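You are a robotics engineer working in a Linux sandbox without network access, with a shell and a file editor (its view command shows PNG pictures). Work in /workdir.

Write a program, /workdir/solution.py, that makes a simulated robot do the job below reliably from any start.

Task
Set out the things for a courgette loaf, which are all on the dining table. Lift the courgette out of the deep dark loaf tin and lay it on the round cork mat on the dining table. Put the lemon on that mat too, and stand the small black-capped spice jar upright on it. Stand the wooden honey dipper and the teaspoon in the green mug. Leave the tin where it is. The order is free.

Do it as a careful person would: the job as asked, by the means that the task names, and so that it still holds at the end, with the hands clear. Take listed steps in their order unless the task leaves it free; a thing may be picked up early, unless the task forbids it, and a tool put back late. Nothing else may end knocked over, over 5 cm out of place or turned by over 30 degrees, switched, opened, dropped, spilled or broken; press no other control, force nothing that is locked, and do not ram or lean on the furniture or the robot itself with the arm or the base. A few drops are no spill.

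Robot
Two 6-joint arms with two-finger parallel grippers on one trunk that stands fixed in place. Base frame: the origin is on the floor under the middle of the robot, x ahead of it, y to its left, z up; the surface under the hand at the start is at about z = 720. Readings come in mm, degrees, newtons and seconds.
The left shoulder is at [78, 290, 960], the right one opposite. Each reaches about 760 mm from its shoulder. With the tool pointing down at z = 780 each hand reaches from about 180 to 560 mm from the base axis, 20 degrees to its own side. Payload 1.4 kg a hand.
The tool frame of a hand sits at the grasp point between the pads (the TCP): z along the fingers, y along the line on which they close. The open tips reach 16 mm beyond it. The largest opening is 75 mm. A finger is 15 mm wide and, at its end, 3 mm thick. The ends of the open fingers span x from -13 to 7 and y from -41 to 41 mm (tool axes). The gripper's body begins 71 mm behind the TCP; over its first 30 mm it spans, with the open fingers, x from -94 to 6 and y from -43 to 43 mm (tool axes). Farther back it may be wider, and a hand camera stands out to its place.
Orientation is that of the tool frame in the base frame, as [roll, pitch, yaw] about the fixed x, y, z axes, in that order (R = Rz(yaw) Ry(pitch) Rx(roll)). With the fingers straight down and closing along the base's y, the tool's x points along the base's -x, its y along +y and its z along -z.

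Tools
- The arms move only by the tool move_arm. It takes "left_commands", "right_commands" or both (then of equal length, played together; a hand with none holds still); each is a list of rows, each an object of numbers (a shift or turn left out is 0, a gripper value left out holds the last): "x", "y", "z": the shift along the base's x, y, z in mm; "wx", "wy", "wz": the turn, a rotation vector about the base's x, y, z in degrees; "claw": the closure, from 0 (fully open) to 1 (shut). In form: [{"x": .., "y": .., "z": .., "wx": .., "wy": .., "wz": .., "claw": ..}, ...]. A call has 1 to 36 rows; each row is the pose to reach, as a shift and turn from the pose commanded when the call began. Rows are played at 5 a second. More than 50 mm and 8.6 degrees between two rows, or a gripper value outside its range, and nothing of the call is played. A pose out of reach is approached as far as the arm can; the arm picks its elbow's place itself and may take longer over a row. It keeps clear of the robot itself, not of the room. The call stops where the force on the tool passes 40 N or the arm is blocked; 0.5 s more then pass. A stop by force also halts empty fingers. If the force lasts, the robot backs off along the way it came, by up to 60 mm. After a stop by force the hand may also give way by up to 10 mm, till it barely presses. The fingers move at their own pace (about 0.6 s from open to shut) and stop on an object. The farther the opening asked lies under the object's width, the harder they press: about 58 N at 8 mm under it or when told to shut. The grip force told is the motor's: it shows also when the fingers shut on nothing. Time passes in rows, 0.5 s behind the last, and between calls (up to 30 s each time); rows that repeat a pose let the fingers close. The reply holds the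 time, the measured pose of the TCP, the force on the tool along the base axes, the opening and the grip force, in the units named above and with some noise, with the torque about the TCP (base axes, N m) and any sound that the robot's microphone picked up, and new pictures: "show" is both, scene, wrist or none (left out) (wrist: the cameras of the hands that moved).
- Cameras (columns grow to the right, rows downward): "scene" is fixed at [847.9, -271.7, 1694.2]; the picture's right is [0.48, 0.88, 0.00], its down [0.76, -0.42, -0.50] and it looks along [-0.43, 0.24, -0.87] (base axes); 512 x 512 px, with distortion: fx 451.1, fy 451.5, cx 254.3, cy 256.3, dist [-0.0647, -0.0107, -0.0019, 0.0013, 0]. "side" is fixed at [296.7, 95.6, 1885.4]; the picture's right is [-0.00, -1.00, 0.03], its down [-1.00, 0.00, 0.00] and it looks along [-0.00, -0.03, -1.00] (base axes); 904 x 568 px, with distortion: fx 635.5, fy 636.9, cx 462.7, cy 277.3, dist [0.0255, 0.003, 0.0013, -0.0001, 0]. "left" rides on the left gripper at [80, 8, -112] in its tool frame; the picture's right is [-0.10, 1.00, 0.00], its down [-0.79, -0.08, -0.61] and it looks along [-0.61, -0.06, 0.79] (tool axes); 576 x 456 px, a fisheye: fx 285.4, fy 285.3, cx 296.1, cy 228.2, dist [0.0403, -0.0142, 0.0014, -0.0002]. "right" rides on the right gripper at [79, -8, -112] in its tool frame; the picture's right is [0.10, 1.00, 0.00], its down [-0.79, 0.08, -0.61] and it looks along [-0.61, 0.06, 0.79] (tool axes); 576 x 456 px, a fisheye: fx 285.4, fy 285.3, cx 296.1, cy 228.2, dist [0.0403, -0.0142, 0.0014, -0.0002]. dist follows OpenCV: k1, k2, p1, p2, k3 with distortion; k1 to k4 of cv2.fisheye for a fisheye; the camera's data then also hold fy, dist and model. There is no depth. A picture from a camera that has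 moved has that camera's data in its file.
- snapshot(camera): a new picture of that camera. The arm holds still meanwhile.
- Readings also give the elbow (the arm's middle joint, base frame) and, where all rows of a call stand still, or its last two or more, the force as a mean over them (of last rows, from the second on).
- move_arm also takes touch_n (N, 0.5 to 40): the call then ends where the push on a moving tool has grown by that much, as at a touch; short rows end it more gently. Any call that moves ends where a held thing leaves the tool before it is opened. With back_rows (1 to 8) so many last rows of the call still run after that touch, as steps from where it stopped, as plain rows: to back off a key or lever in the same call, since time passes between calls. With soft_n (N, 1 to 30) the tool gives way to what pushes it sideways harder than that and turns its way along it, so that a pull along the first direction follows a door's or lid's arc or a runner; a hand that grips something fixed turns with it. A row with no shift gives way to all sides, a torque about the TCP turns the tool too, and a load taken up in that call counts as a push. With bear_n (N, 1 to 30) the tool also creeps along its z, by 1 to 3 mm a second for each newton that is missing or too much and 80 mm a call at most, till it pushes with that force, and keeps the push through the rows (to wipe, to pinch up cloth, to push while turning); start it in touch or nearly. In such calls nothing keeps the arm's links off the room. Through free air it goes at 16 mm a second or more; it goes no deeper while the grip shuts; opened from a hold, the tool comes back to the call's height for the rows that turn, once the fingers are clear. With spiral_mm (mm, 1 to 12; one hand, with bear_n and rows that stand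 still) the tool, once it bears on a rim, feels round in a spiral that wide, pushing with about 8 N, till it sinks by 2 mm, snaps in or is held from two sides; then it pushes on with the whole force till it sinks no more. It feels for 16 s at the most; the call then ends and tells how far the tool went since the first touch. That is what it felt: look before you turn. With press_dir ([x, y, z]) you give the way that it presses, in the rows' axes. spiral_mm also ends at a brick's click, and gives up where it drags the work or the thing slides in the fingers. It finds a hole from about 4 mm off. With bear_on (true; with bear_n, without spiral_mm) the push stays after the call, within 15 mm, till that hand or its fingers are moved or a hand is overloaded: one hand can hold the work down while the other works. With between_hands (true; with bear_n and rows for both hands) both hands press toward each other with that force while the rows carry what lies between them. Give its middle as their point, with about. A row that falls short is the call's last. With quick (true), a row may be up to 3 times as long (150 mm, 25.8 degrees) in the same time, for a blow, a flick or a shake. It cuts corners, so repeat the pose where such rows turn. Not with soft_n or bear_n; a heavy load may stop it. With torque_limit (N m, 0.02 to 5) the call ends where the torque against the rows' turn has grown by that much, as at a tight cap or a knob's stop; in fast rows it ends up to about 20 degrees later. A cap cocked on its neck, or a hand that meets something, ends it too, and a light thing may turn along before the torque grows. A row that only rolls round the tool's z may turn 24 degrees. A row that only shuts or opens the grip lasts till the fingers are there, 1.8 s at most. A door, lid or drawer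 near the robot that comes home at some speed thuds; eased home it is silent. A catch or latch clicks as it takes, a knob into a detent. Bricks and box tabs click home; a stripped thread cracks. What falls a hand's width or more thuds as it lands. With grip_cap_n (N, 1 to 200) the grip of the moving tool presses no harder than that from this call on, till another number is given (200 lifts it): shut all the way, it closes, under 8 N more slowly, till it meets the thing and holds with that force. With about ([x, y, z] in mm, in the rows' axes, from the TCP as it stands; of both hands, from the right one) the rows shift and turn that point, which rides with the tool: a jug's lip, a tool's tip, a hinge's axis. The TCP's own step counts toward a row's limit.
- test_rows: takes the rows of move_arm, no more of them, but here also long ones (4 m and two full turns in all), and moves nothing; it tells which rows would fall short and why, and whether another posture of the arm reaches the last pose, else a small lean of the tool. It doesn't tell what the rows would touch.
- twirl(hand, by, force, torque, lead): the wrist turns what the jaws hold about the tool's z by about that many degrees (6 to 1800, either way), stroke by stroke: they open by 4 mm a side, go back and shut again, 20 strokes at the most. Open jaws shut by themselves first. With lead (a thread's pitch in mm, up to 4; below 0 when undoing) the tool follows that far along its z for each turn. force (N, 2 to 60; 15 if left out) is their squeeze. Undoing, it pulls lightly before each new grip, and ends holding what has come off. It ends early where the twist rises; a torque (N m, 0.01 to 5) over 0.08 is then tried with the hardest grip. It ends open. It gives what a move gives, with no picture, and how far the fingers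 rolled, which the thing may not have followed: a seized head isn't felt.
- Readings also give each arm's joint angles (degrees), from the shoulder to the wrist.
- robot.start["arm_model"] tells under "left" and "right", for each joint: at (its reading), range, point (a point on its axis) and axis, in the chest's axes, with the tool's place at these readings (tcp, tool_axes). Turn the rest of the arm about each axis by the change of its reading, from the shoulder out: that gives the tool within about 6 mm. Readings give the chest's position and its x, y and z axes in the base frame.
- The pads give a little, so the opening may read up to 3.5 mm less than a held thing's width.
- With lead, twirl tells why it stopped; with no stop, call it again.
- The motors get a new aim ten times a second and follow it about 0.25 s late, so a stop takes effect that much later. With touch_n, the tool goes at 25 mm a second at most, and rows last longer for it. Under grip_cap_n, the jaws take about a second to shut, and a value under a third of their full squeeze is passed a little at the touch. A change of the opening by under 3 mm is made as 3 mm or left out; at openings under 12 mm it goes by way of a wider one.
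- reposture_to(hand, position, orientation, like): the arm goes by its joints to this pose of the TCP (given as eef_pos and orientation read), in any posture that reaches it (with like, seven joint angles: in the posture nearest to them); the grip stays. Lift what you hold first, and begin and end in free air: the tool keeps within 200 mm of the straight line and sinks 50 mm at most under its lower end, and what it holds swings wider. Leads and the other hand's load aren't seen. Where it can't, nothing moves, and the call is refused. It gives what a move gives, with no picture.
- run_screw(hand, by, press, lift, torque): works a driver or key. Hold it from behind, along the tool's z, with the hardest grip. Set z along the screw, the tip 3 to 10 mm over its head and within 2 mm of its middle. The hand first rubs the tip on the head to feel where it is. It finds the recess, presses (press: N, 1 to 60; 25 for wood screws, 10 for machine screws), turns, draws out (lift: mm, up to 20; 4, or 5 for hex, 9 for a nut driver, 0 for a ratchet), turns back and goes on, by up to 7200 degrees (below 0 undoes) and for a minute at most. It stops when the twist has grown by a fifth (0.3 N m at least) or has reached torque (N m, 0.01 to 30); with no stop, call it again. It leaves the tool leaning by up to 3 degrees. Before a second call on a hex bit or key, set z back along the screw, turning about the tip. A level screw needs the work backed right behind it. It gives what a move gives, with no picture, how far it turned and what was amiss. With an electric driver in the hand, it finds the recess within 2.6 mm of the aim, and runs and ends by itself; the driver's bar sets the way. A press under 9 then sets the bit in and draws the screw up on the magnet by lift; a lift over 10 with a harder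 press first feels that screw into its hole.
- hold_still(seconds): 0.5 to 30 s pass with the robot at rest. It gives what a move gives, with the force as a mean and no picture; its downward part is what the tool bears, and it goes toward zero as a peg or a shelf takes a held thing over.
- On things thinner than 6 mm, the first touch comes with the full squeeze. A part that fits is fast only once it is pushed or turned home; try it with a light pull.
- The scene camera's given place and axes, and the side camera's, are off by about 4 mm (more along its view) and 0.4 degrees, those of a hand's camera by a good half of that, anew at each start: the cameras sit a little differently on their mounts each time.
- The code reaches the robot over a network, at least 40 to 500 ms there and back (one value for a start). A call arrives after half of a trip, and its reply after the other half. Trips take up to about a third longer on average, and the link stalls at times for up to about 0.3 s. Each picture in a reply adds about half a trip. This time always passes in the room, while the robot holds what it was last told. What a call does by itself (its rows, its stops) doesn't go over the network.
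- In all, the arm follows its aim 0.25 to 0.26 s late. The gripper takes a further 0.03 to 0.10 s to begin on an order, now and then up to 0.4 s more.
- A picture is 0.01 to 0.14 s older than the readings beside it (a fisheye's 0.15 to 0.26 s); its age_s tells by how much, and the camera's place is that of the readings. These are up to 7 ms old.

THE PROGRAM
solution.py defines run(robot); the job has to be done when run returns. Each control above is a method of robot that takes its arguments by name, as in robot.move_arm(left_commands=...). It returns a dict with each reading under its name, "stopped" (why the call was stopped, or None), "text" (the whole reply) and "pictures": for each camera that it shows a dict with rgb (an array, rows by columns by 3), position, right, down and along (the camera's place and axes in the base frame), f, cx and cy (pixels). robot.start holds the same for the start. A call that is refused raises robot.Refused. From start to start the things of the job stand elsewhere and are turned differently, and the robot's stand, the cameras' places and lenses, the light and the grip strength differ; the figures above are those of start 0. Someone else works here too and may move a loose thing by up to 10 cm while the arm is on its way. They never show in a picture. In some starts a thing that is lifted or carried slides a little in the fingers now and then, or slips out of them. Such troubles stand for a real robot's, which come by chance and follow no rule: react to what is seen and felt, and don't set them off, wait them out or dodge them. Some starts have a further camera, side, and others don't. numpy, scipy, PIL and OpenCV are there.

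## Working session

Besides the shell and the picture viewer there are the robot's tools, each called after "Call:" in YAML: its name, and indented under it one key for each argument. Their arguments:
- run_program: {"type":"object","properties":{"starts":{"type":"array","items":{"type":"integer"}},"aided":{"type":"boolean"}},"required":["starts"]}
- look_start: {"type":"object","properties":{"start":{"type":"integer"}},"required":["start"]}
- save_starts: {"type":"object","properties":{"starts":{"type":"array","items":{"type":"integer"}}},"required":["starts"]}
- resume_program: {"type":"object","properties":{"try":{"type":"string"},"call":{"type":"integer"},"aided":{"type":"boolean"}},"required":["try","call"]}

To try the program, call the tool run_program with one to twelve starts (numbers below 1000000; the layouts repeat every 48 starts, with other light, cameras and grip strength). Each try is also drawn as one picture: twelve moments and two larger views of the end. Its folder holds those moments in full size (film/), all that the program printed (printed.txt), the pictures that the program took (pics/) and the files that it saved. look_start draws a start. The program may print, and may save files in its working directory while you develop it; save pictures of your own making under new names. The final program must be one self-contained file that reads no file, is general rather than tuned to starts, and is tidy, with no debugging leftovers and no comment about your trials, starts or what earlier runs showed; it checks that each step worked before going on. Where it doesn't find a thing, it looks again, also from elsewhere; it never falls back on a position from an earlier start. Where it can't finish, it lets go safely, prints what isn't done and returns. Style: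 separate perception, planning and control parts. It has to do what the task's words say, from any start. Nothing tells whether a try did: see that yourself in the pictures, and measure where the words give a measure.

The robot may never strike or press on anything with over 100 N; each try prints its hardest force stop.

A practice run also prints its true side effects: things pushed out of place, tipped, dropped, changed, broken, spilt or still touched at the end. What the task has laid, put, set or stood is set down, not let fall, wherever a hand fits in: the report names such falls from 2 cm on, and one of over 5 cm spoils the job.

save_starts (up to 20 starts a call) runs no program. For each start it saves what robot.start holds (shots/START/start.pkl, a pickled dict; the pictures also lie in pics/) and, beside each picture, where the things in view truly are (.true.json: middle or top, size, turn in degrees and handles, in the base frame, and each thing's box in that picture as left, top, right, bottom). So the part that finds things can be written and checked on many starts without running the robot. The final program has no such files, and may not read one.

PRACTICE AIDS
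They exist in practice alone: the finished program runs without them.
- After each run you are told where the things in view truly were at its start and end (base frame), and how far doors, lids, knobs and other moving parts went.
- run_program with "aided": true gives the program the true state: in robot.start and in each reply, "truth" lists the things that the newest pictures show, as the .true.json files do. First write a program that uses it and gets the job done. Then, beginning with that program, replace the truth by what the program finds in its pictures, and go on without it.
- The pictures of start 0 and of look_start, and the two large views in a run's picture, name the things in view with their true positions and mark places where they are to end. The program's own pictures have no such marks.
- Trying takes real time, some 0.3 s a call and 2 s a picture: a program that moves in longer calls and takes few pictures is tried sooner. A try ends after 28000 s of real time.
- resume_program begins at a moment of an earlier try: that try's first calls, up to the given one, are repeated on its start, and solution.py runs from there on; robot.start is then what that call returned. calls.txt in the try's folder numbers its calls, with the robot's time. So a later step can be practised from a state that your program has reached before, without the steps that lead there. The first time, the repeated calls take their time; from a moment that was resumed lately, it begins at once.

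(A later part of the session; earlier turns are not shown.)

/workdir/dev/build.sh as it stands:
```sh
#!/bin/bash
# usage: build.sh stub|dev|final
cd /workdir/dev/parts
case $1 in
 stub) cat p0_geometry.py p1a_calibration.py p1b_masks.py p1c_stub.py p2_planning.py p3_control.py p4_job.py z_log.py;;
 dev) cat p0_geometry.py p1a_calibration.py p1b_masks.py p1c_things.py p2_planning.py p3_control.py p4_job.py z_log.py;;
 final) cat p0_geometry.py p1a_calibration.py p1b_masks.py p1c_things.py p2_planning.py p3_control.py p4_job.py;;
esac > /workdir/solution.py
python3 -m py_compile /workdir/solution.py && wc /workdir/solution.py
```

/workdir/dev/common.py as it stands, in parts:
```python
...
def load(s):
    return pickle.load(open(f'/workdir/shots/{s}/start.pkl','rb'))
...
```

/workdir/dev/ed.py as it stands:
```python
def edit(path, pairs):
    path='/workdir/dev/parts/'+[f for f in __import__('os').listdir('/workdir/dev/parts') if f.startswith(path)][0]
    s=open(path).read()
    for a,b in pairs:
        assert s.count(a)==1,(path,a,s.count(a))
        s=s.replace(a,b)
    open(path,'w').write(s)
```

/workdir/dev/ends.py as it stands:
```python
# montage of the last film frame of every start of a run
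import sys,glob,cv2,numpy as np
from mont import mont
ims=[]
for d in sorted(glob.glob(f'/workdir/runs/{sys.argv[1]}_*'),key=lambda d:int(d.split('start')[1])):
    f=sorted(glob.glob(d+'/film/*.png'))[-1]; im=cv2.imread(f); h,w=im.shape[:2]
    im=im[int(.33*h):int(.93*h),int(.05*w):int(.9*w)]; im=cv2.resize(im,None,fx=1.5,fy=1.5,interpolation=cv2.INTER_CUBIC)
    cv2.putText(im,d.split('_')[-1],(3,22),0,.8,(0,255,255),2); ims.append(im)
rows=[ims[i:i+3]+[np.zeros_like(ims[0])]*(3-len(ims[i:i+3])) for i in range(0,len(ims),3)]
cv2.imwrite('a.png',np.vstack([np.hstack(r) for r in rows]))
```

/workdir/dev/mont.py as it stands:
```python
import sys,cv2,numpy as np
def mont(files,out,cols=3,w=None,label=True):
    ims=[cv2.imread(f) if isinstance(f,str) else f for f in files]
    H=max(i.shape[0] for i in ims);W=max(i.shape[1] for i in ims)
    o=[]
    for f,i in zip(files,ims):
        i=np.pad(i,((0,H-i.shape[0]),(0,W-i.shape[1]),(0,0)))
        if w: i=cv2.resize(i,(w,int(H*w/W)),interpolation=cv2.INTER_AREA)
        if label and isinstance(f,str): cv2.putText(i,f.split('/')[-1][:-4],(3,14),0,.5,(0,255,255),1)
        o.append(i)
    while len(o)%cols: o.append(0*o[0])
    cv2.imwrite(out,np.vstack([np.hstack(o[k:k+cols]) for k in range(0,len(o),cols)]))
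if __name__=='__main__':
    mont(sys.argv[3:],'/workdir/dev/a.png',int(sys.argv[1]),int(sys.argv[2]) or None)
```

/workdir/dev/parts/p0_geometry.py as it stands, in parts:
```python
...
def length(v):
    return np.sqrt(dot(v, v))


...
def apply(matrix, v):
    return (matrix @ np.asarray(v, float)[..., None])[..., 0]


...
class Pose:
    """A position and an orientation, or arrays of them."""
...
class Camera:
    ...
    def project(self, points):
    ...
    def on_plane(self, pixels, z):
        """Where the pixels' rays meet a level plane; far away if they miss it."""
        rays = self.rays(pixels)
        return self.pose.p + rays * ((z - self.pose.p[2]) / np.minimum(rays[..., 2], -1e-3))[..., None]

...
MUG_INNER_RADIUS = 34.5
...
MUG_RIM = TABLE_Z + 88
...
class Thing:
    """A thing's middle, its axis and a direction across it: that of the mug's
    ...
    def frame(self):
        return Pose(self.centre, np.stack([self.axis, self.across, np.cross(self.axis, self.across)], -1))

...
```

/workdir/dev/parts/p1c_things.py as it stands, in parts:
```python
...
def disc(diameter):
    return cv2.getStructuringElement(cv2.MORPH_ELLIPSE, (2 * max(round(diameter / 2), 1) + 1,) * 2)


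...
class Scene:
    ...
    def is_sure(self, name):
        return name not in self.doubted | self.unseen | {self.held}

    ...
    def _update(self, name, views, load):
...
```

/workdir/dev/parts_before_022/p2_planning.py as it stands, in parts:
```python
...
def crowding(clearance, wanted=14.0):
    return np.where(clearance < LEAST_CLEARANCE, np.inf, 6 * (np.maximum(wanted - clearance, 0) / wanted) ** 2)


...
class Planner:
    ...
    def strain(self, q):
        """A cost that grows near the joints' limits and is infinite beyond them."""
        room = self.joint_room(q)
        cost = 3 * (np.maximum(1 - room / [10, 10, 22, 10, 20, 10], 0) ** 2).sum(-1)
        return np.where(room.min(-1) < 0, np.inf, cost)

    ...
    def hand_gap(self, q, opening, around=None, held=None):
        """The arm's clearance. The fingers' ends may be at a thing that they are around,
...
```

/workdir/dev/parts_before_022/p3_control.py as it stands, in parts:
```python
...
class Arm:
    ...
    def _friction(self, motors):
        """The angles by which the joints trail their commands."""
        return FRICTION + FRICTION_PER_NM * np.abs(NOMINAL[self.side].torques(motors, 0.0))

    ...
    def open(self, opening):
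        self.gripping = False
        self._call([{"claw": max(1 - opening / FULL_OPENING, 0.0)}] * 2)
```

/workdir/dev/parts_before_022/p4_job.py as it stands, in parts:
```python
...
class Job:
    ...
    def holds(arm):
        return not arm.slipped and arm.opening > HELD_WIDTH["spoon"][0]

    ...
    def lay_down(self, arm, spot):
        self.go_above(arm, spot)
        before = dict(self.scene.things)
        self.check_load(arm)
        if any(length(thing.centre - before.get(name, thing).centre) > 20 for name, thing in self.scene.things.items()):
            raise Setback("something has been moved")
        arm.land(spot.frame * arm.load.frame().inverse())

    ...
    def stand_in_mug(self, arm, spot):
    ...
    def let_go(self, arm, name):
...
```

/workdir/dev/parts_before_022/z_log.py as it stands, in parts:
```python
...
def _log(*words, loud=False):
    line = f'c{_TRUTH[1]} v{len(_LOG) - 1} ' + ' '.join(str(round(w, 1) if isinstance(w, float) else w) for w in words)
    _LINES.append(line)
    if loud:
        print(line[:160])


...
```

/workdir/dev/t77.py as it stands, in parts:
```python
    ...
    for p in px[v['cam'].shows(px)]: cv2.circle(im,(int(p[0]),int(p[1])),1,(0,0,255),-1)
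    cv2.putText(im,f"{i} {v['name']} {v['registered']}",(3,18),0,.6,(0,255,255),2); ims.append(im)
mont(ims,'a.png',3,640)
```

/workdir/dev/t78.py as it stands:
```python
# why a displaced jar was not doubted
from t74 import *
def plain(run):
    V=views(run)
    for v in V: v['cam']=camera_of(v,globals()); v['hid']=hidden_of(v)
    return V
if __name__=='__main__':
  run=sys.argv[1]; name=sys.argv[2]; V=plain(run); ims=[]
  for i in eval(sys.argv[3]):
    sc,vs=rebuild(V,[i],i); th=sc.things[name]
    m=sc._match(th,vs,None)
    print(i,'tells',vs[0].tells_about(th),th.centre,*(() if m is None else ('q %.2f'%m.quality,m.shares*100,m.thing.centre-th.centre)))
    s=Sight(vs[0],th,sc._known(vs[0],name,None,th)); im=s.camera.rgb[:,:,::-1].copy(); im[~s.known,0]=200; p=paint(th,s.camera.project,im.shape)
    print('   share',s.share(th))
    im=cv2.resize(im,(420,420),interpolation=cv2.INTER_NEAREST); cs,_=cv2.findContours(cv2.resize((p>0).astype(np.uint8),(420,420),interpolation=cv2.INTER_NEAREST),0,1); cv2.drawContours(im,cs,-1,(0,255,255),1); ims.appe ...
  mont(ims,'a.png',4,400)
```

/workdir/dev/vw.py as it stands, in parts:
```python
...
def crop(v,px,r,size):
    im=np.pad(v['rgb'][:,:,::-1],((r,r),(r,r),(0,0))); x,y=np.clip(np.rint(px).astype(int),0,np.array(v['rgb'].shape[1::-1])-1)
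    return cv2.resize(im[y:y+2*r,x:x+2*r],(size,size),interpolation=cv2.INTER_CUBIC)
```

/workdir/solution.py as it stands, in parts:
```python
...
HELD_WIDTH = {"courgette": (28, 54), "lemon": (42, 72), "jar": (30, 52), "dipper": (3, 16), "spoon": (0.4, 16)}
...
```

```bash
cd /workdir/dev; python3 ends.py 024; python3 -c "
import cv2; im=cv2.imread('a.png'); cv2.imwrite('a.png',cv2.resize(im,None,fx=.7,fy=.7,interpolation=cv2.INTER_AREA))"; cat > chk.py <<'E'
E
for s in 122 124; do echo == $s; grep -v "no registration\|miss\|  look\|  load" ../runs/024_start$s/log.txt | sed -n '/spoon left/,$p' | cut -c1-150; done
```

```text
== 122
c124 v46 spoon left grasps 0 spots 6912 cost inf
c126 v46 spoon right grasps 0 spots 6912 cost inf
c126 v46 spoon left grasps 0 spots 2558 cost inf
c126 v46 spoon right grasps 0 spots 680 cost inf
c126 v46 spoon left drag none
c126 v46 spoon right drag none
c126 v46 spoon left grasps 24 spots 6912 cost 9.7 hold [-27.    1.1  11.9] axis [ 98.2  -0.  -18.7] open 62.0
c128 v47 SETBACK there is no room for the hand
c130 v47   visit left [235.7 107.2 726.7]
c132 v49 spoon left grasps 0 spots 6912 cost inf
c133 v49 spoon right grasps 0 spots 6912 cost inf
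c133 v49 spoon left grasps 0 spots 2582 cost inf
c133 v49 spoon right grasps 0 spots 680 cost inf
c133 v49 spoon left drag 1.1 [-61.7   1.1  10.1] [84.8 -0.  52.9] [17.4 98.5  0. ]
c143 v52   visit left [230.3 299.6 726.7]
c145 v54 spoon left grasps 408 spots 6912 cost 2.6 hold [-23.8   0.7  11.3] axis [90.  -0.  43.7] open 36.2
c154 v57   gripped 6.5 44.3
c157 v59   place 6912 [472.5 306.1 795.9] [-17.4   0.  -98.5]
c160 v61   in hand  head moved [-0.1  3.3 -0. ]
c166 v63   stood [-3.2  1.  -1.6] [0.1, -1.0, 0.8]
c169 v63   visit left [483.8 303.5 784.8]
c171 v65   in mug spoon [ 46.1  29.3 -83.7]
== 124
c123 v44 spoon left grasps 500 spots 6912 cost inf
c124 v44 spoon right grasps 392 spots 6912 cost inf
c124 v44 spoon left grasps 500 spots 1910 cost 8.3 hold [-21.8   2.2  12.4] axis [-99.9  -0.    3.3] open 40.2
c132 v47   gripped 0.6 0.2
c133 v47   gripped 0.6 0.1
c136 v49   place 6912 none
c138 v51   place 2024 [420.  300.  726.7] [100.   0.   0.]
c148 v53   landed None [-1.5 -0.5 -0. ] [-3.4, -0.8, 1.4]
c151 v53   visit left [418.4 299.5 726.7]
c154 v55   visit left [418.4 299.5 726.7]
c156 v57 spoon left grasps 500 spots 6912 cost 22.5 hold [-29.2   2.3  13. ] axis [-95.6  -0.   29.3] open 44.8
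c165 v60   gripped 0.0 39.5
c166 v60   gripped 0.0 40.3
c166 v60 SETBACK the fingers didn't get it
c169 v60   visit left [245.1  64.  726.7]
c171 v62 spoon left grasps 500 spots 6912 cost inf
c172 v62 spoon right grasps 216 spots 6912 cost inf
c172 v62 spoon left grasps 488 spots 1962 cost 8.8 hold [-8.7  0.5 10.2] axis [-97.5  -0.   22.3] open 44.5
c181 v65   gripped 2.4 10.0
c182 v65   gripped 2.0 32.7
c186 v67   place 6912 none
c188 v69   place 1997 [420.  300.  726.7] [ 96.6 -25.9   0. ]
c198 v71   landed None [0.7 1.5 0.3] [3.7, -1.0, 1.0]
c201 v71   visit left [420.7 301.5 726.7]
c204 v73   visit left [420.7 301.5 726.7]
c206 v75 spoon left grasps 500 spots 6912 cost 8.2 hold [-38.2  -0.7  10.1] axis [-91.5  -0.   40.3] open 38.5
c214 v78   gripped 6.8 34.7
c218 v80   place 6912 [636.2 208.2 803.9] [ -0.  -29.2 -95.6]
c221 v82   in hand  head moved [0. 0. 0.]
c228 v84   stood [ 7.4 -1.4 27.7] [8.7, -6.7, -1.5]
c231 v84   visit left [621.9 213.6 784.8]
c233 v86   in mug spoon [ 37.6 -43.5 -81.8]
```

View /workdir/dev/a.png

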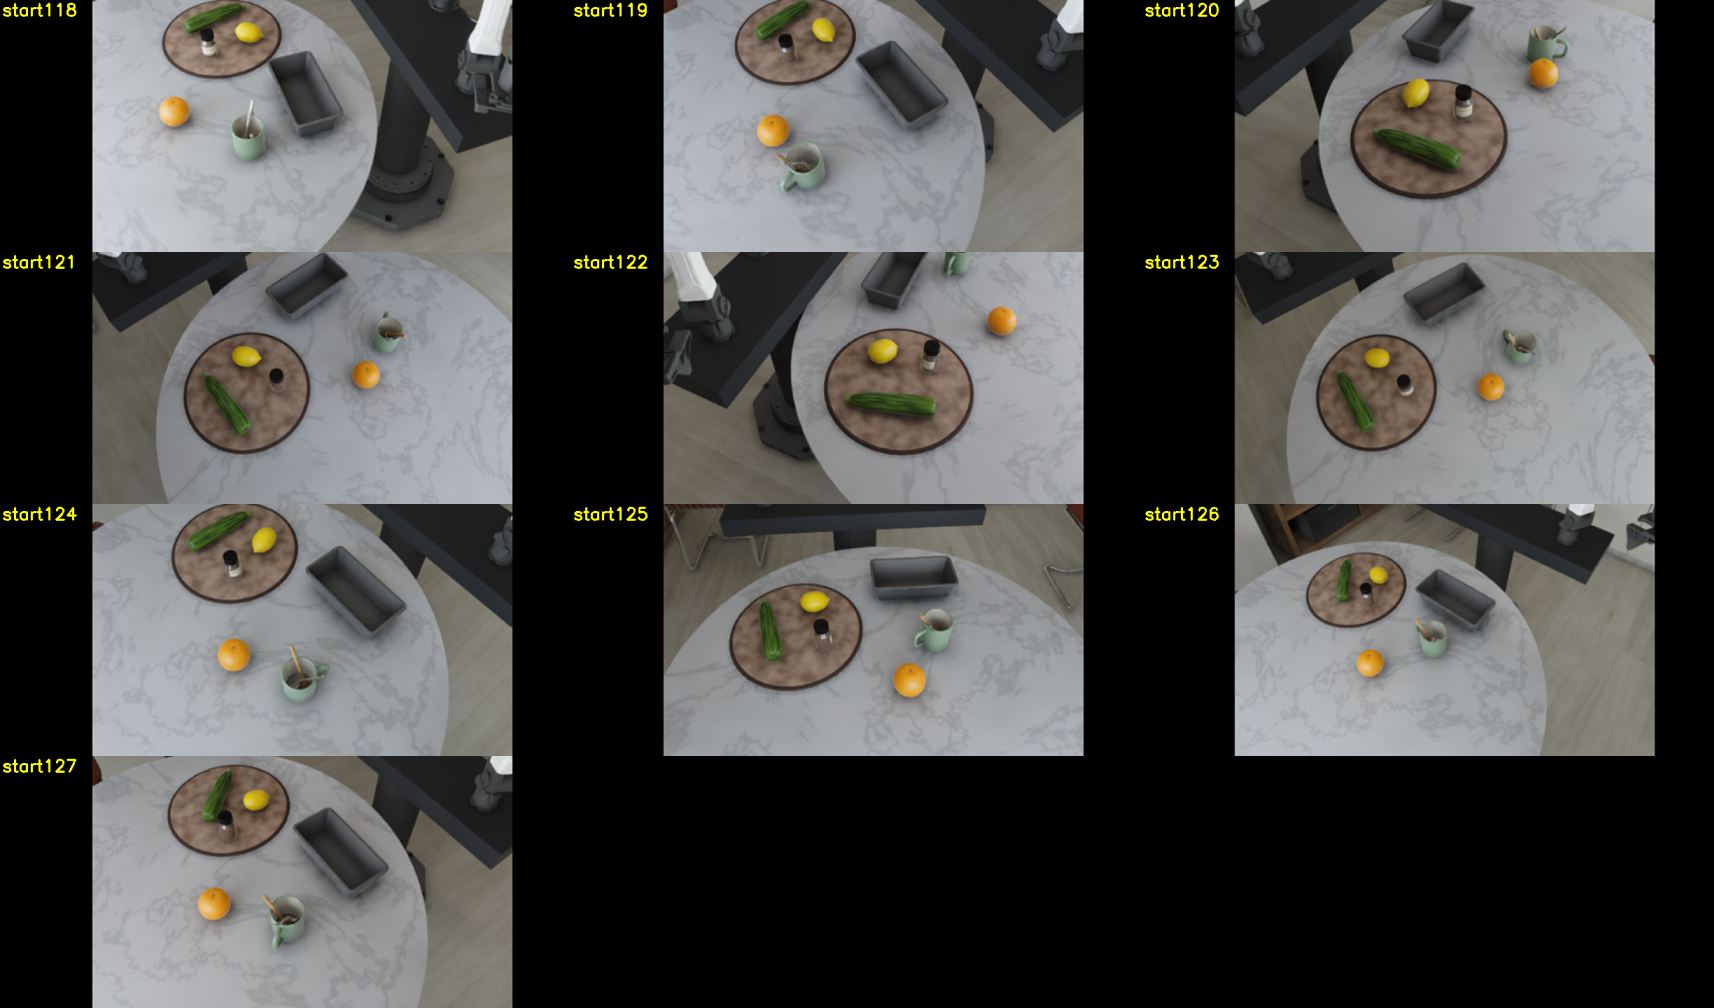

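```bash
cd /workdir/dev; rm chk.py; cat > t79.py <<'E'
import glob,re
rows=[]
for f in sorted(glob.glob('/workdir/runs/0[12]*/log.txt')):
    if f.split('/')[3][:3]<'014': continue
    L=open(f).read().splitlines(); name=None
    for i,l in enumerate(L):
        m=re.match(r'c\d+ v\d+ (\w+) (left|right) grasps',l)
        if m: name=m.group(1)
        m=re.search(r'gripped ([\d.-]+) ([\d.-]+)',l)
        if m and name=='spoon' and float(m.group(1))<4.5 and 'gripped' not in L[i+1]:
            first=re.search(r'gripped (.*)',L[i-1])
            nxt=[x for x in L[i+1:i+30] if 'SETBACK' in x or 'stood' in x or 'landed' in x][:1]
            wid=[re.search(r'width ([\d.]+)',x).group(1) for x in L[i+1:i+14] if ' load ' in x][:2]
            rows.append((float(m.group(1)),float(m.group(2)),first and first.group(1),f.split('/')[3],wid,nxt and nxt[0].split(' ',2)[2][:50]))
for r in sorted(rows,key=lambda r:r[:2]): print(*r)
E
python3 t79.py
```

```text
0.0 0.0 0.0 0.0 023_start113 [] SETBACK the fingers didn't get it
0.0 0.2 0.0 1.1 021_start57 [] SETBACK the fingers didn't get it
0.0 6.5 0.0 6.7 014_start28 [] SETBACK the fingers didn't get it
0.0 28.2 0.0 28.2 019_start38 [] SETBACK the fingers didn't get it
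0.0 40.3 0.0 39.5 024_start124 [] SETBACK the fingers didn't get it
0.0 46.2 0.0 45.4 020_start41 [] SETBACK the fingers didn't get it
0.3 0.2 0.3 0.5 014_start28 [] SETBACK the fingers didn't get it
0.6 0.1 0.6 0.2 024_start124 ['0.8', '0.8']   landed None [-1.5 -0.5 -0. ] [-3.4, -0.8, 1.4]
0.9 0.0 0.9 0.1 023_start111 [] SETBACK it slipped from the fingers
1.5 32.7 2.1 9.6 022_start102 ['1.5', '1.5']   stood [10.5  0.3  1.9] [0.1, -0.3, -0.5]
1.5 33.1 2.3 8.9 016_start54 ['1.5', '1.5']   stood [3.1 5.4 1.7] [0.1, -0.7, -3.3]
1.5 36.7 1.5 37.1 021_start57 ['1.5', '1.5']   stood [11.9 -8.2 17.9] [2.5, -0.3, -4.2]
1.6 32.8 1.6 26.4 015_start24 ['1.6', '1.6']   stood [5.2 8.8 2.5] [0.4, 0.6, 0.4]
1.6 35.4 2.0 21.2 023_start117 ['1.6', '1.6']   stood [6.1 3.7 0.8] [0.0, -1.0, -1.4]
1.7 30.6 2.2 9.7 019_start35 ['1.7', '1.7']   stood [ 6.6 -5.2  1.2] [-1.5, -0.3, 0.0]
1.7 36.6 2.4 6.4 014_start18 ['1.7', '1.7'] SETBACK it has moved too far in the fingers
1.8 30.5 2.1 24.9 023_start111 ['1.8', '1.8']   stood [ 6.4 -2.5  3.7] [0.2, 0.7, -1.1]
1.8 31.4 2.3 8.9 015_start7 ['1.8', '1.8']   stood [ 6.1 -1.2 -0.3] [-0.8, 0.5, 0.1]
1.8 31.4 2.4 9.1 019_start32 ['1.8', '1.8']   stood [ 0.3  1.7 -0.1] [-0.4, 0.5, 0.6]
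1.9 28.6 2.2 8.8 015_start29 ['1.9', '1.9']   stood [-6.9 -2.  -5.6] [1.4, -1.2, -0.3]
1.9 29.3 2.3 8.2 024_start125 ['1.9', '1.9']   stood [ 0.4 -4.5 -5.9] [0.3, 0.5, 0.8]
1.9 29.4 2.3 8.4 021_start58 ['1.9', '1.9']   stood [13.3 -0.7 -1.8] [-11.5, -1.4, 1.6]
1.9 29.7 2.4 8.9 015_start25 ['1.9', '1.9']   stood [2.5 4.1 2.8] [-5.9, 0.1, 2.5]
1.9 31.5 2.4 6.4 016_start25 ['1.9', '1.9']   stood [4.8 5.7 0.2] [-2.0, 0.0, 0.8]
1.9 32.5 2.4 9.6 020_start46 ['1.9', '1.9'] SETBACK it has moved too far in the fingers
1.9 33.8 2.2 8.5 023_start113 ['1.9', '1.9']   stood [-5.5 -6.2 -0.3] [-0.4, -0.4, 1.8]
1.9 36.4 2.5 10.9 021_start61 ['1.9', '1.9'] SETBACK it has moved too far in the fingers
2.0 28.7 2.4 8.8 015_start23 ['2.0', '2.0']   stood [-1.9 -1.4  5.6] [4.7, -0.3, -0.8]
2.0 31.3 2.5 9.7 016_start26 ['2.0', '2.0']   stood [-0.8  0.5  1.9] [1.9, -1.2, 0.5]
2.0 32.0 2.3 9.5 022_start105 ['2.0', '2.0']   stood [ 5.6 -0.3  2.7] [3.2, 0.3, -1.3]
2.0 32.7 2.4 10.0 024_start124 ['2.0', '2.0']   landed None [0.7 1.5 0.3] [3.7, -1.0, 1.0]
2.0 33.3 2.8 4.5 021_start53 ['2.0', '2.0'] SETBACK it has moved too far in the fingers
2.0 35.1 2.5 9.9 021_start49 ['2.0', '2.0']   stood [-2.8  9.6 -7.4] [4.2, -2.8, -1.0]
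2.0 35.1 2.4 7.7 023_start108 ['2.0', '2.0']   stood [7.4 6.7 5.6] [0.6, -0.5, -0.3]
2.1 28.5 2.8 8.7 014_start28 ['2.1', '2.1']   landed None [0.2 0.3 0.5] [0.0, -0.1, 1.5]
2.1 32.9 2.5 10.2 023_start109 ['2.1', '2.1'] SETBACK something is in its way in the mug
2.2 31.3 2.2 28.0 020_start45 ['2.2', '2.2']   stood [ 8.6 10.8 -3. ] [7.6, -4.6, -1.7]
2.3 34.0 2.7 9.3 023_start114 ['2.3', '2.3']   stood [-0.5 -0.9  0.8] [9.1, -1.2, -1.1]
```

```bash
cd /workdir/dev; cat > t80.py <<'E'
import glob,re,collections
rows=collections.defaultdict(list)
for f in sorted(glob.glob('/workdir/runs/0[12]*/log.txt')):
    if f.split('/')[3][:3]<'014': continue
    L=open(f).read().splitlines(); name=None
    for i,l in enumerate(L):
        m=re.match(r'c\d+ v\d+ (\w+) (left|right) grasps',l)
        if m: name=m.group(1)
        m=re.search(r'gripped ([\d.-]+) ([\d.-]+)',l)
        if m and float(m.group(1))>1.2 and 'gripped' not in L[i+1]:
            nxt=[x for x in L[i+1:i+30] if 'SETBACK' in x or 'stood' in x or 'landed' in x][:1]
            rows[name].append((float(m.group(2)),float(m.group(1)),f.split('/')[3],nxt and nxt[0].split(' ',2)[2][:30]))
for n,r in rows.items():
    r.sort(); print(n,len(r),'force',r[0][0],r[-1][0],'width',min(x[1] for x in r),max(x[1] for x in r)); print('   ',r[:4])
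E
python3 t80.py
```

```text
courgette 73 force 9.5 15.3 width 40.7 42.3
    [(9.5, 41.9, '015_start7', '  landed None [5.  1.9 3.6] [4'), (9.6, 41.6, '023_start108', '  landed None [-0.2 -0.5 -1.8]'), (9.6, 42.1, '016_start26', '  landed None [-0.4  1.3  0.9]'), (9.8, 41.7, '021_start56', '  landed None [ 4.5  1.8 -3.7]')]
lemon 76 force 5.7 10.9 width 53.4 63.0
    [(5.7, 55.4, '016_start25', '  landed None [-1.5  1.4  0.7]'), (6.0, 55.0, '024_start124', '  landed None [-1.3 -1.2  1.4]'), (6.0, 55.1, '022_start104', '  landed None [-1.6 -1.2  1.2]'), (6.1, 55.5, '015_start24', '  landed None [ 2.   4.5 -0.5]')]
jar 78 force 15.5 20.7 width 42.9 43.7
    [(15.5, 43.2, '019_start37', '  landed None [4.  3.  1.2] [3'), (15.5, 43.5, '022_start106', '  landed None [ 2.4 -0.3  0.6]'), (15.7, 42.9, '024_start126', '  landed None [ 2.4  0.9 -1.1]'), (15.7, 43.4, '024_start121', '  landed None [ 1.7 -0.2 -0.7]')]
spoon 85 force 4.7 52.4 width 1.5 13.3
    [(4.7, 13.3, '021_start48', 'SETBACK a move was stopped: st'), (4.8, 7.5, '015_start31', '  stood [-2.   3.6  1.9] [3.5,'), (5.8, 7.3, '021_start50', '  stood [-2.6  1.5 -5.7] [4.6,'), (5.9, 6.6, '016_start0', '  landed None [-0.1 -1.1  5. ]')]
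dipper 75 force 9.0 44.5 width 6.5 8.2
    [(9.0, 7.8, '019_start36', '  stood [-2.1 -0.4 -1.8] [-4.0'), (9.0, 8.0, '023_start108', '  stood [-1.3  2.1 -0.4] [2.0,'), (9.1, 7.7, '021_start48', '  stood [ 0.3  1.8 -3. ] [4.1,'), (9.9, 7.8, '022_start101', '  stood [-2.9  2.   3.6] [2.9,')]
```

```bash
cd /workdir/dev; python3 - <<'E'
from ed import edit
edit('p3',[("""    def _call(self, rows, **options):
""","""    @property
    def squeeze(self):
        return self.reply[f"{self.side}_finger_force"]

    def _call(self, rows, **options):
""")])
edit('p4',[('"spoon": (0.4, 16)}\n','"spoon": (1.1, 16)}\nLEAST_SQUEEZE = 2.0\n'),
("""        if not HELD_WIDTH[name][0] < arm.opening < HELD_WIDTH[name][1]:
""","""        if arm.squeeze < LEAST_SQUEEZE or not HELD_WIDTH[name][0] < arm.opening < HELD_WIDTH[name][1]:
""")])
E
./build.sh final; awk 'length>120{print FILENAME": "FNR": "length": "$0}' parts/p[0-4]*.py | grep -v stub; python3 -m pyflakes /workdir/solution.py 2>&1 | head; python3 - <<'E'
import ast,re,collections
src=open('/workdir/solution.py').read(); tree=ast.parse(src)
defs=set()
for n in ast.walk(tree):
    if isinstance(n,(ast.FunctionDef,ast.ClassDef)): defs.add(n.name)
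for n in tree.body:
    if isinstance(n,ast.Assign):
        for t in n.targets:
            for x in ast.walk(t):
                if isinstance(x,ast.Name): defs.add(x.id)
    if isinstance(n,(ast.Import,ast.ImportFrom)):
        for a in n.names: defs.add(a.asname or a.name)
loads=collections.Counter()
stores=set()
for n in ast.walk(tree):
    if isinstance(n,ast.Name) and isinstance(n.ctx,ast.Load): loads[n.id]+=1
    if isinstance(n,ast.Attribute):
        if isinstance(n.ctx,ast.Load): loads[n.attr]+=1
        else: stores.add(n.attr)
print('unused defs',[d for d in defs if not loads[d] and not d.startswith('__')])
print('unused attrs',[d for d in stores if not loads[d]])
for f in ast.walk(tree):
    if isinstance(f,ast.FunctionDef):
        used={x.id for x in ast.walk(f) if isinstance(x,ast.Name) and isinstance(x.ctx,ast.Load)}
        bound={x.id for x in ast.walk(f) if isinstance(x,ast.Name) and isinstance(x.ctx,ast.Store)}|{a.arg for a in f.args.args}
        u=[b for b in bound-used if b not in('self','_','cls')]
        if u: print(f.name,u)
E
```

```text
  2334  13387 116340 /workdir/solution.py
parts/p1c_things.py: 100: 121:     dark, bright = (cv2.morphologyEx(sign * light - np.float32(5) * ~known, cv2.MORPH_BLACKHAT, disc(10 * pixels_per_mm))
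parts/p1c_things.py: 130: 123:                 eye, points = (((p - thing.centre) @ thing.frame().R) for p in (self.camera.pose.p, self.points[::2, ::2]))
parts/p1c_things.py: 289: 121:         frames = Pose(pinched + apply(turns, load.centre + np.outer(slide, load.axis) - pinched), turns @ load.frame().R)
parts/p1c_things.py: 306: 123:         weights = np.where(handles[..., 2] > MUG_RIM, 1, 0.5 * (length((at_rim - mug.centre)[..., :2]) < MUG_INNER_RADIUS))
parts/p2_planning.py: 377: 121:             costs.append(crowding(self.hand_gap(q, opening, name, name)) + np.where(np.isinf(self.strain(q)), np.inf, 0))
parts/p2_planning.py: 460: 126:         wanted, least = (np.minimum(most, np.minimum(gap[:, [0]] + slope * from_ends[0], gap[:, [-1]] + slope * from_ends[1]))
parts/p3_control.py: 104: 122:             lags.append(np.clip(lags[-1] + 3 * (after - before), np.minimum(-band, lags[-1]), np.maximum(band, lags[-1])))
python3.13: No module named pyflakes
unused defs []
unused attrs []
```

```bash
cd /workdir/dev; cp -r parts parts_before_025; python3 - <<'E'
from ed import edit
edit('p1c_th',[
("""    dark, bright = (cv2.morphologyEx(sign * light - np.float32(5) * ~known, cv2.MORPH_BLACKHAT, disc(10 * pixels_per_mm))
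                    for sign in (1, -1))
""","""    widest, unknown = disc(10 * pixels_per_mm), np.float32(5) * ~known
    dark, bright = (cv2.morphologyEx(sign * light - unknown, cv2.MORPH_BLACKHAT, widest) for sign in (1, -1))
"""),
("""                eye, points = (((p - thing.centre) @ thing.frame().R) for p in (self.camera.pose.p, self.points[::2, ::2]))
""","""                axes = thing.frame().R
                eye, points = ((p - thing.centre) @ axes for p in (self.camera.pose.p, self.points[::2, ::2]))
"""),
("""        frames = Pose(pinched + apply(turns, load.centre + np.outer(slide, load.axis) - pinched), turns @ load.frame().R)
""","""        centres = pinched + apply(turns, load.centre + np.outer(slide, load.axis) - pinched)
        frames = Pose(centres, turns @ load.frame().R)
"""),
("""        at_rim = camera.on_plane(camera.project(handles), MUG_RIM)
        weights = np.where(handles[..., 2] > MUG_RIM, 1, 0.5 * (length((at_rim - mug.centre)[..., :2]) < MUG_INNER_RADIUS))
""","""        at_rim = camera.on_plane(camera.project(handles), MUG_RIM)
        through_mouth = length((at_rim - mug.centre)[..., :2]) < MUG_INNER_RADIUS
        weights = np.where(handles[..., 2] > MUG_RIM, 1, 0.5 * through_mouth)
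"""),
('''        """The thing's parts, those that show its colour, and how much of it is within this sight."""
''','''        """The thing's parts, and masks of those that show its colour."""
'''),
('''    def _update(self, name, views, load):
''','''    def _update(self, name, views, load):
        """Fits a thing where it was; if that place is in plain view and it isn't there, searches for it."""
'''),
])
edit('p2',[
("""            costs.append(crowding(self.hand_gap(q, opening, name, name)) + np.where(np.isinf(self.strain(q)), np.inf, 0))
""","""            costs.append(np.where(np.isinf(self.strain(q)), np.inf, crowding(self.hand_gap(q, opening, name, name))))
"""),
("""        from_ends = [length(tools.p - tools.p[:, [k]]) + 2 * length(curves - curves[:, [k]]) for k in (0, -1)]
        wanted, least = (np.minimum(most, np.minimum(gap[:, [0]] + slope * from_ends[0], gap[:, [-1]] + slope * from_ends[1]))
                         for most, slope in ((32, 0.3), (12, 0.03)))
""","""        gone, to_go = (length(tools.p - tools.p[:, [k]]) + 2 * length(curves - curves[:, [k]]) for k in (0, -1))
        wanted, least = (np.minimum(most, np.minimum(gap[:, [0]] + slope * gone, gap[:, [-1]] + slope * to_go))
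                         for most, slope in ((32, 0.3), (12, 0.03)))
"""),
])
edit('p3',[
("""            band = self._friction(after)
            lags.append(np.clip(lags[-1] + 3 * (after - before), np.minimum(-band, lags[-1]), np.maximum(band, lags[-1])))
""","""            band, lag = self._friction(after), lags[-1]
            lags.append(np.clip(lag + 3 * (after - before), np.minimum(-band, lag), np.maximum(band, lag)))
"""),
])
edit('p4',[
('''class Job:
    def __init__''','''class Job:
    """Sets the things out one by one. After a setback it lets go, looks and tries anew."""

    def __init__'''),
("""            except Setback:
                if not self.holds(arm):
                    raise
""","""            except Setback as setback:
                if not self.holds(arm):
                    raise
                print(f"{arm.load.name}: {setback}")
"""),
("""            except Setback:
                self.let_go(arm, name)
""","""            except Setback as setback:
                print(f"{name}: {setback}")
                self.let_go(arm, name)
"""),
("""            if arm is None:
                return
""","""            if arm is None:
                print(f"{name}: no hand can take it")
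                return
"""),
("""        if not self.scene.is_sure(name):
            self.missing.add(name)
        return self.scene.is_sure(name)
""","""        if not self.scene.is_sure(name) and name not in self.missing:
            print(f"{name}: not found")
            self.missing.add(name)
"""),
('''        """Looks for a thing from ever other places, till it is seen. Tells whether it was."""''',
 '''        """Looks for a thing from ever other places, till it is seen."""'''),
('''    def lay_down(self, arm, spot):
''','''    def lay_down(self, arm, spot):
        """Lowers the load onto a spot, if nothing has been moved meanwhile."""
'''),
('''    def stand_in_mug(self, arm, spot):
''','''    def stand_in_mug(self, arm, spot):
        """Lowers a utensil head first to the mug's floor, allowing for how it now sits in the fingers."""
'''),
])
edit('z_',[("_log('SETBACK', why, loud=True)","_log('SETBACK', why)")])
E
grep -n "self.find(" parts/p4_job.py; ./build.sh dev; awk 'length>120{print FILENAME": "FNR": "length}' parts/p[0-4]*.py | grep -v stub
```

```text
292:                self.find(other)
312:        self.find(name)
  2481  14239 124043 /workdir/solution.py
```

Call:
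run_program:
  starts: [128,129,130,131,132,133,134,135,136,137]
  aided: false

```text
start 128: the program ran to its end; ended at 266 s after 160 calls; force stops 0; side effects: none; picture: runs/025_start128/film.png
truly, at the start (base frame, mm): courgette middle [370.0, 60.0, 747.0], turned -90.0 degrees; round place mat middle [510.0, -280.0, 723.0], turned -90.0 degrees; lemon middle [273.0, -229.0, 748.0], turned 125.0 degrees; jar of cinnamon middle [566.0, 0.0, 762.0], turned -106.0 degrees; honey dipper middle [514.0, 247.0, 732.0], turned -106.0 degrees; stoneware mug middle [620.0, 105.0, 764.0], turned -162.0 degrees; teaspoon middle [207.0, 49.0, 727.0], turned 78.0 degrees; loaf tin middle [370.0, 60.0, 755.0], turned -90.0 degrees
truly, at the end (base frame, mm): courgette middle [517.0, -351.0, 749.0], turned 180.0 degrees; round place mat middle [510.0, -280.0, 723.0], turned -90.0 degrees; lemon middle [436.0, -237.0, 754.0], turned 86.0 degrees; jar of cinnamon middle [562.0, -207.0, 768.0], turned -120.0 degrees; honey dipper middle [654.0, 109.0, 788.0], turned 132.0 degrees; stoneware mug middle [620.0, 105.0, 764.0], turned -162.0 degrees; teaspoon middle [645.0, 100.0, 783.0], turned 153.0 degrees
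calls 160 views 57 cpu 45

start 129: the program ran to its end; ended at 258 s after 152 calls; force stops 0; side effects: none; picture: runs/025_start129/film.png
truly, at the start (base frame, mm): courgette middle [420.0, 110.0, 747.0], turned -90.0 degrees; round place mat middle [560.0, -230.0, 723.0], turned -90.0 degrees; lemon middle [309.0, -191.0, 748.0], turned 138.0 degrees; jar of cinnamon middle [661.0, 1.0, 762.0], turned -29.0 degrees; honey dipper middle [554.0, 323.0, 732.0], turned -133.0 degrees; stoneware mug middle [618.0, 118.0, 764.0], turned -143.0 degrees; teaspoon middle [289.0, 59.0, 727.0], turned 91.0 degrees; loaf tin middle [420.0, 110.0, 755.0], turned -90.0 degrees
truly, at the end (base frame, mm): courgette middle [563.0, -301.0, 749.0], turned -165.0 degrees; round place mat middle [560.0, -230.0, 723.0], turned -90.0 degrees; lemon middle [491.0, -188.0, 754.0], turned 89.0 degrees; jar of cinnamon middle [615.0, -156.0, 768.0], turned -28.0 degrees; honey dipper middle [645.0, 124.0, 787.0], turned 124.0 degrees; stoneware mug middle [618.0, 118.0, 764.0], turned -143.0 degrees; teaspoon middle [642.0, 135.0, 782.0], turned -148.0 degrees
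calls 152 views 57 cpu 45

start 130: the program ran to its end; ended at 279 s after 154 calls; force stops 0; side effects: none; picture: runs/025_start130/film.png
truly, at the start (base frame, mm): courgette middle [370.0, 160.0, 747.0], turned -90.0 degrees; round place mat middle [510.0, -180.0, 723.0], turned -90.0 degrees; lemon middle [271.0, -61.0, 748.0], turned 101.0 degrees; jar of cinnamon middle [621.0, 61.0, 762.0], turned 164.0 degrees; honey dipper middle [524.0, 336.0, 732.0], turned -106.0 degrees; stoneware mug middle [641.0, 249.0, 764.0], turned 99.0 degrees; teaspoon middle [254.0, 189.0, 727.0], turned 71.0 degrees; loaf tin middle [370.0, 160.0, 755.0], turned -90.0 degrees
truly, at the end (base frame, mm): courgette middle [513.0, -250.0, 749.0], turned -165.0 degrees; round place mat middle [510.0, -180.0, 723.0], turned -90.0 degrees; lemon middle [445.0, -131.0, 754.0], turned 82.0 degrees; jar of cinnamon middle [563.0, -106.0, 768.0], turned 128.0 degrees; honey dipper middle [657.0, 219.0, 789.0], turned 178.0 degrees; stoneware mug middle [641.0, 249.0, 764.0], turned 99.0 degrees; teaspoon middle [665.0, 232.0, 787.0], turned 150.0 degrees
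calls 154 views 57 cpu 42

start 131: the program ran to its end; ended at 298 s after 159 calls; force stops 0; side effects: none; picture: runs/025_start131/film.png
truly, at the start (base frame, mm): courgette middle [370.0, 60.0, 747.0], turned -90.0 degrees; round place mat middle [510.0, -280.0, 723.0], turned -90.0 degrees; lemon middle [274.0, -196.0, 748.0], turned -50.0 degrees; jar of cinnamon middle [486.0, -52.0, 762.0], turned -44.0 degrees; honey dipper middle [547.0, 285.0, 732.0], turned -11.0 degrees; stoneware mug middle [554.0, 140.0, 764.0], turned -155.0 degrees; teaspoon middle [239.0, 10.0, 727.0], turned 64.0 degrees; loaf tin middle [370.0, 60.0, 755.0], turned -90.0 degrees
truly, at the end (base frame, mm): courgette middle [511.0, -352.0, 749.0], turned -180.0 degrees; round place mat middle [510.0, -280.0, 723.0], turned -90.0 degrees; lemon middle [438.0, -230.0, 754.0], turned -90.0 degrees; jar of cinnamon middle [559.0, -209.0, 768.0], turned -59.0 degrees; honey dipper middle [583.0, 155.0, 787.0], turned -101.0 degrees; stoneware mug middle [554.0, 140.0, 764.0], turned -155.0 degrees; teaspoon middle [585.0, 145.0, 784.0], turned 153.0 degrees
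spoon: it has moved too far in the fingers
calls 159 views 61 cpu 47

start 132: the program ran to its end; ended at 289 s after 158 calls; force stops 0; side effects: none; picture: runs/025_start132/film.png
truly, at the start (base frame, mm): courgette middle [420.0, 110.0, 747.0], turned -90.0 degrees; round place mat middle [560.0, -230.0, 723.0], turned -90.0 degrees; lemon middle [320.0, -106.0, 748.0], turned -137.0 degrees; jar of cinnamon middle [628.0, 33.0, 762.0], turned -10.0 degrees; honey dipper middle [594.0, 308.0, 732.0], turned -129.0 degrees; stoneware mug middle [595.0, 132.0, 764.0], turned 21.0 degrees; teaspoon middle [277.0, 93.0, 727.0], turned 44.0 degrees; loaf tin middle [420.0, 110.0, 755.0], turned -90.0 degrees
truly, at the end (base frame, mm): courgette middle [560.0, -301.0, 749.0], turned -164.0 degrees; round place mat middle [560.0, -230.0, 723.0], turned -90.0 degrees; lemon middle [491.0, -178.0, 754.0], turned -149.0 degrees; jar of cinnamon middle [612.0, -155.0, 768.0], turned -17.0 degrees; honey dipper middle [580.0, 109.0, 787.0], turned 141.0 degrees; stoneware mug middle [595.0, 132.0, 764.0], turned 21.0 degrees; teaspoon middle [575.0, 114.0, 782.0], turned 66.0 degrees
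calls 158 views 57 cpu 42

start 133: the program ran to its end; ended at 340 s after 168 calls; force stops 0; side effects: none; picture: runs/025_start133/film.png
truly, at the start (base frame, mm): courgette middle [420.0, 60.0, 747.0], turned -90.0 degrees; round place mat middle [560.0, -280.0, 723.0], turned -90.0 degrees; lemon middle [266.0, -126.0, 748.0], turned -84.0 degrees; jar of cinnamon middle [633.0, -33.0, 762.0], turned -86.0 degrees; honey dipper middle [605.0, 204.0, 732.0], turned -70.0 degrees; stoneware mug middle [571.0, 58.0, 764.0], turned -21.0 degrees; teaspoon middle [299.0, 110.0, 727.0], turned -100.0 degrees; loaf tin middle [420.0, 60.0, 755.0], turned -90.0 degrees
truly, at the end (base frame, mm): courgette middle [566.0, -354.0, 749.0], turned -164.0 degrees; round place mat middle [560.0, -280.0, 723.0], turned -90.0 degrees; lemon middle [488.0, -224.0, 754.0], turned -89.0 degrees; jar of cinnamon middle [614.0, -207.0, 768.0], turned -86.0 degrees; honey dipper middle [569.0, 60.0, 787.0], turned 110.0 degrees; stoneware mug middle [571.0, 58.0, 764.0], turned -21.0 degrees; teaspoon middle [569.0, 73.0, 786.0], turned -154.0 degrees
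spoon: it slipped from the fingers
calls 168 views 62 cpu 49

start 134: the program ran to its end; ended at 305 s after 155 calls; force stops 0; side effects: none; picture: runs/025_start134/film.png
truly, at the start (base frame, mm): courgette middle [370.0, 60.0, 747.0], turned -90.0 degrees; round place mat middle [510.0, -280.0, 723.0], turned -90.0 degrees; lemon middle [238.0, -74.0, 748.0], turned 89.0 degrees; jar of cinnamon middle [553.0, -29.0, 762.0], turned -131.0 degrees; honey dipper middle [430.0, 306.0, 732.0], turned -79.0 degrees; stoneware mug middle [654.0, 119.0, 764.0], turned 115.0 degrees; teaspoon middle [249.0, 59.0, 727.0], turned -69.0 degrees; loaf tin middle [370.0, 60.0, 755.0], turned -90.0 degrees
truly, at the end (base frame, mm): courgette middle [510.0, -353.0, 749.0], turned -165.0 degrees; round place mat middle [510.0, -280.0, 723.0], turned -90.0 degrees; lemon middle [442.0, -232.0, 754.0], turned 49.0 degrees; jar of cinnamon middle [565.0, -206.0, 768.0], turned -148.0 degrees; honey dipper middle [678.0, 103.0, 788.0], turned 151.0 degrees; stoneware mug middle [654.0, 119.0, 764.0], turned 115.0 degrees; teaspoon middle [649.0, 113.0, 784.0], turned -71.0 degrees
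calls 155 views 57 cpu 45

start 135: the program ran to its end; ended at 753 s after 387 calls; force stops 0; side effects: none; picture: runs/025_start135/film.png
truly, at the start (base frame, mm): courgette middle [370.0, 110.0, 747.0], turned -90.0 degrees; round place mat middle [510.0, -230.0, 723.0], turned -90.0 degrees; lemon middle [271.0, -102.0, 748.0], turned 49.0 degrees; jar of cinnamon middle [521.0, -7.0, 762.0], turned -46.0 degrees; honey dipper middle [519.0, 371.0, 732.0], turned 27.0 degrees; stoneware mug middle [582.0, 255.0, 764.0], turned 90.0 degrees; teaspoon middle [260.0, 116.0, 727.0], turned -90.0 degrees; loaf tin middle [370.0, 110.0, 755.0], turned -90.0 degrees
truly, at the end (base frame, mm): courgette middle [511.0, -301.0, 749.0], turned -165.0 degrees; round place mat middle [510.0, -230.0, 723.0], turned -90.0 degrees; lemon middle [434.0, -185.0, 754.0], turned 31.0 degrees; jar of cinnamon middle [561.0, -158.0, 768.0], turned -71.0 degrees; honey dipper middle [585.0, 251.0, 788.0], turned -139.0 degrees; stoneware mug middle [582.0, 255.0, 764.0], turned 90.0 degrees; teaspoon middle [577.0, 246.0, 782.0], turned -60.0 degrees
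dipper: not found
spoon: it has moved too far in the fingers
spoon: it slipped from the fingers
spoon: it slipped from the fingers
dipper: not found
dipper: not found
Not done: dipper
calls 387 views 175 cpu 156

start 136: the program ran to its end; ended at 275 s after 160 calls; force stops 0; side effects: none; picture: runs/025_start136/film.png
truly, at the start (base frame, mm): courgette middle [370.0, 60.0, 747.0], turned -90.0 degrees; round place mat middle [510.0, -280.0, 723.0], turned -90.0 degrees; lemon middle [220.0, -181.0, 748.0], turned -166.0 degrees; jar of cinnamon middle [487.0, 66.0, 762.0], turned 98.0 degrees; honey dipper middle [417.0, 238.0, 732.0], turned -179.0 degrees; stoneware mug middle [606.0, 210.0, 764.0], turned 144.0 degrees; teaspoon middle [259.0, 147.0, 727.0], turned 83.0 degrees; loaf tin middle [370.0, 60.0, 755.0], turned -90.0 degrees
truly, at the end (base frame, mm): courgette middle [508.0, -351.0, 749.0], turned -180.0 degrees; round place mat middle [510.0, -280.0, 723.0], turned -90.0 degrees; lemon middle [440.0, -228.0, 754.0], turned -104.0 degrees; jar of cinnamon middle [559.0, -210.0, 768.0], turned 46.0 degrees; honey dipper middle [631.0, 185.0, 788.0], turned 170.0 degrees; stoneware mug middle [606.0, 210.0, 764.0], turned 144.0 degrees; teaspoon middle [633.0, 206.0, 785.0], turned -173.0 degrees
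calls 160 views 57 cpu 43

start 137: the program ran to its end; ended at 287 s after 164 calls; force stops 0; side effects: none; picture: runs/025_start137/film.png
truly, at the start (base frame, mm): courgette middle [470.0, 10.0, 747.0], turned -90.0 degrees; round place mat middle [610.0, -330.0, 723.0], turned -90.0 degrees; lemon middle [317.0, -177.0, 748.0], turned 163.0 degrees; jar of cinnamon middle [591.0, -94.0, 762.0], turned -148.0 degrees; honey dipper middle [550.0, 309.0, 732.0], turned -144.0 degrees; stoneware mug middle [734.0, 62.0, 764.0], turned 25.0 degrees; teaspoon middle [340.0, -22.0, 727.0], turned -82.0 degrees; loaf tin middle [470.0, 10.0, 755.0], turned -90.0 degrees
truly, at the end (base frame, mm): courgette middle [587.0, -378.0, 749.0], turned -179.0 degrees; round place mat middle [610.0, -330.0, 723.0], turned -90.0 degrees; lemon middle [537.0, -263.0, 754.0], turned 89.0 degrees; jar of cinnamon middle [641.0, -258.0, 768.0], turned -149.0 degrees; honey dipper middle [728.0, 51.0, 785.0], turned 138.0 degrees; stoneware mug middle [734.0, 62.0, 764.0], turned 25.0 degrees; teaspoon middle [731.0, 36.0, 791.0], turned 172.0 degrees
calls 164 views 57 cpu 41
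```

```bash
cd /workdir/dev; grep -v "no registration\|miss \[" ../runs/025_start135/log.txt | sed -n '/dipper left/,$p' | cut -c1-150 | awk 'NR<=32 || /SETBACK|in mug|gripped|stood|in hand/' | head -90
```

```text
c95 v33 dipper left grasps 500 spots 6912 cost 2.6 hold [-45.9  -0.1   9.7] axis [-88.7   0.   46.2] open 36.1
c97 v34   look left
c99 v35   look left
c103 v36   look left
c105 v36   gripped 7.3 46.5
c109 v38   look left scene
c109 v38   load dipper [-30.2  -0.   26.5] [-88.7   0.   46.2] width 7.3 z 764.0 790.3
c109 v38   place 6912 [587.  240.2 793.9] [-14.6 -25.3 -95.6]
c112 v40   look left scene
c112 v40   load dipper [-30.2  -0.   26.5] [-88.7   0.   46.2] width 7.3 z 832.7 967.5
c112 v40   in hand unchanged head moved [0. 0. 0.]
c118 v42   look left scene
c118 v42   load dipper [-30.2  -0.   26.5] [-88.7   0.   46.2] width 7.3 z 784.8 919.8
c120 v42   stood [-0.8  0.6  2.4] [-0.2, 0.0, -0.6]
c123 v42   visit left [591.5 247.8 784.8]
c125 v44   in mug dipper None
c125 v44   look left scene doubted ['dipper'] unseen ['dipper']
c126 v44   visit left [591.5 247.8 784.8]
c128 v46   in mug dipper None
c128 v46   look left scene doubted ['dipper'] unseen ['dipper']
c130 v47   in mug dipper None
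c130 v47   look scene doubted ['dipper'] unseen ['dipper']
c131 v47   visit left [591.5 247.8 784.8]
c133 v49   in mug dipper None
c133 v49   look left scene doubted ['dipper'] unseen ['dipper']
c134 v49   visit left [540. 260. 720.]
c136 v51   in mug dipper None
c136 v51   look left scene doubted ['dipper'] unseen ['dipper']
c137 v51   visit left [400.  60. 720.]
c139 v53   in mug dipper None
c139 v53   look left scene doubted ['dipper'] unseen ['dipper']
c140 v53   visit left [270. 200. 720.]
c142 v55   in mug dipper None
c146 v57   in mug dipper None
c150 v59   in mug dipper None
c155 v61   in mug dipper None
c160 v63   in mug dipper None
c163 v65   in mug dipper None
c167 v67   in mug dipper None
c170 v69   in mug dipper None
c173 v71   in mug dipper None
c178 v73   in mug dipper None
c186 v76   gripped 6.8 38.9
c193 v80   in hand  head moved [-0.5  3.3 -3.2]
c193 v80 SETBACK it has moved too far in the fingers
c221 v91   gripped 6.6 24.9
c222 v91 SETBACK a move was stopped: stopped in row 8 (left hand): the held thing left the tool; the commanded pose is now the measured one
c222 v91 SETBACK it slipped from the fingers
c236 v96   gripped 7.0 7.2
c237 v96 SETBACK a move was stopped: stopped in row 7 (left hand): the held thing left the tool; the commanded pose is now the measured one
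c237 v96 SETBACK it slipped from the fingers
c250 v101   gripped 6.3 23.2
c257 v105   in hand  head moved [0. 0. 0.]
c266 v107   stood [-1.3 -2.3  0.3] [-3.7, 1.7, -0.7]
c271 v109   in mug spoon [-18.9 -54.3 -81.8]
```

```bash
cd /workdir/dev; cat > t81.py <<'E'
# crops round the mug
from t78 import *
run=sys.argv[1]; V=plain(run); ims=[]
for i in eval(sys.argv[2]):
    v=V[i]; m=Thing(**v['things']['mug']); px=v['cam'].project(m.centre+50*Z); r=int(95*v['cam'].focal[0]/length(m.centre+50*Z-v['p']))
    im=crop(v,px,r,300); w=dict(v); w['rgb']=np.dstack([v['hid']*255]*3).astype(np.uint8); h=crop(w,px,r,300)[...,0]>127
    cs,_=cv2.findContours(h.astype(np.uint8),0,1); cv2.drawContours(im,cs,-1,(0,0,255),1)
    cv2.putText(im,f"{i} {v['name']}",(3,18),0,.6,(0,255,255),2); ims.append(im)
mont(ims,'a.png',5,300)
E
python3 t81.py 025_start135 "[33,38,40,42,44,47,109,43,45,48]"
```

```text
(no output)
```

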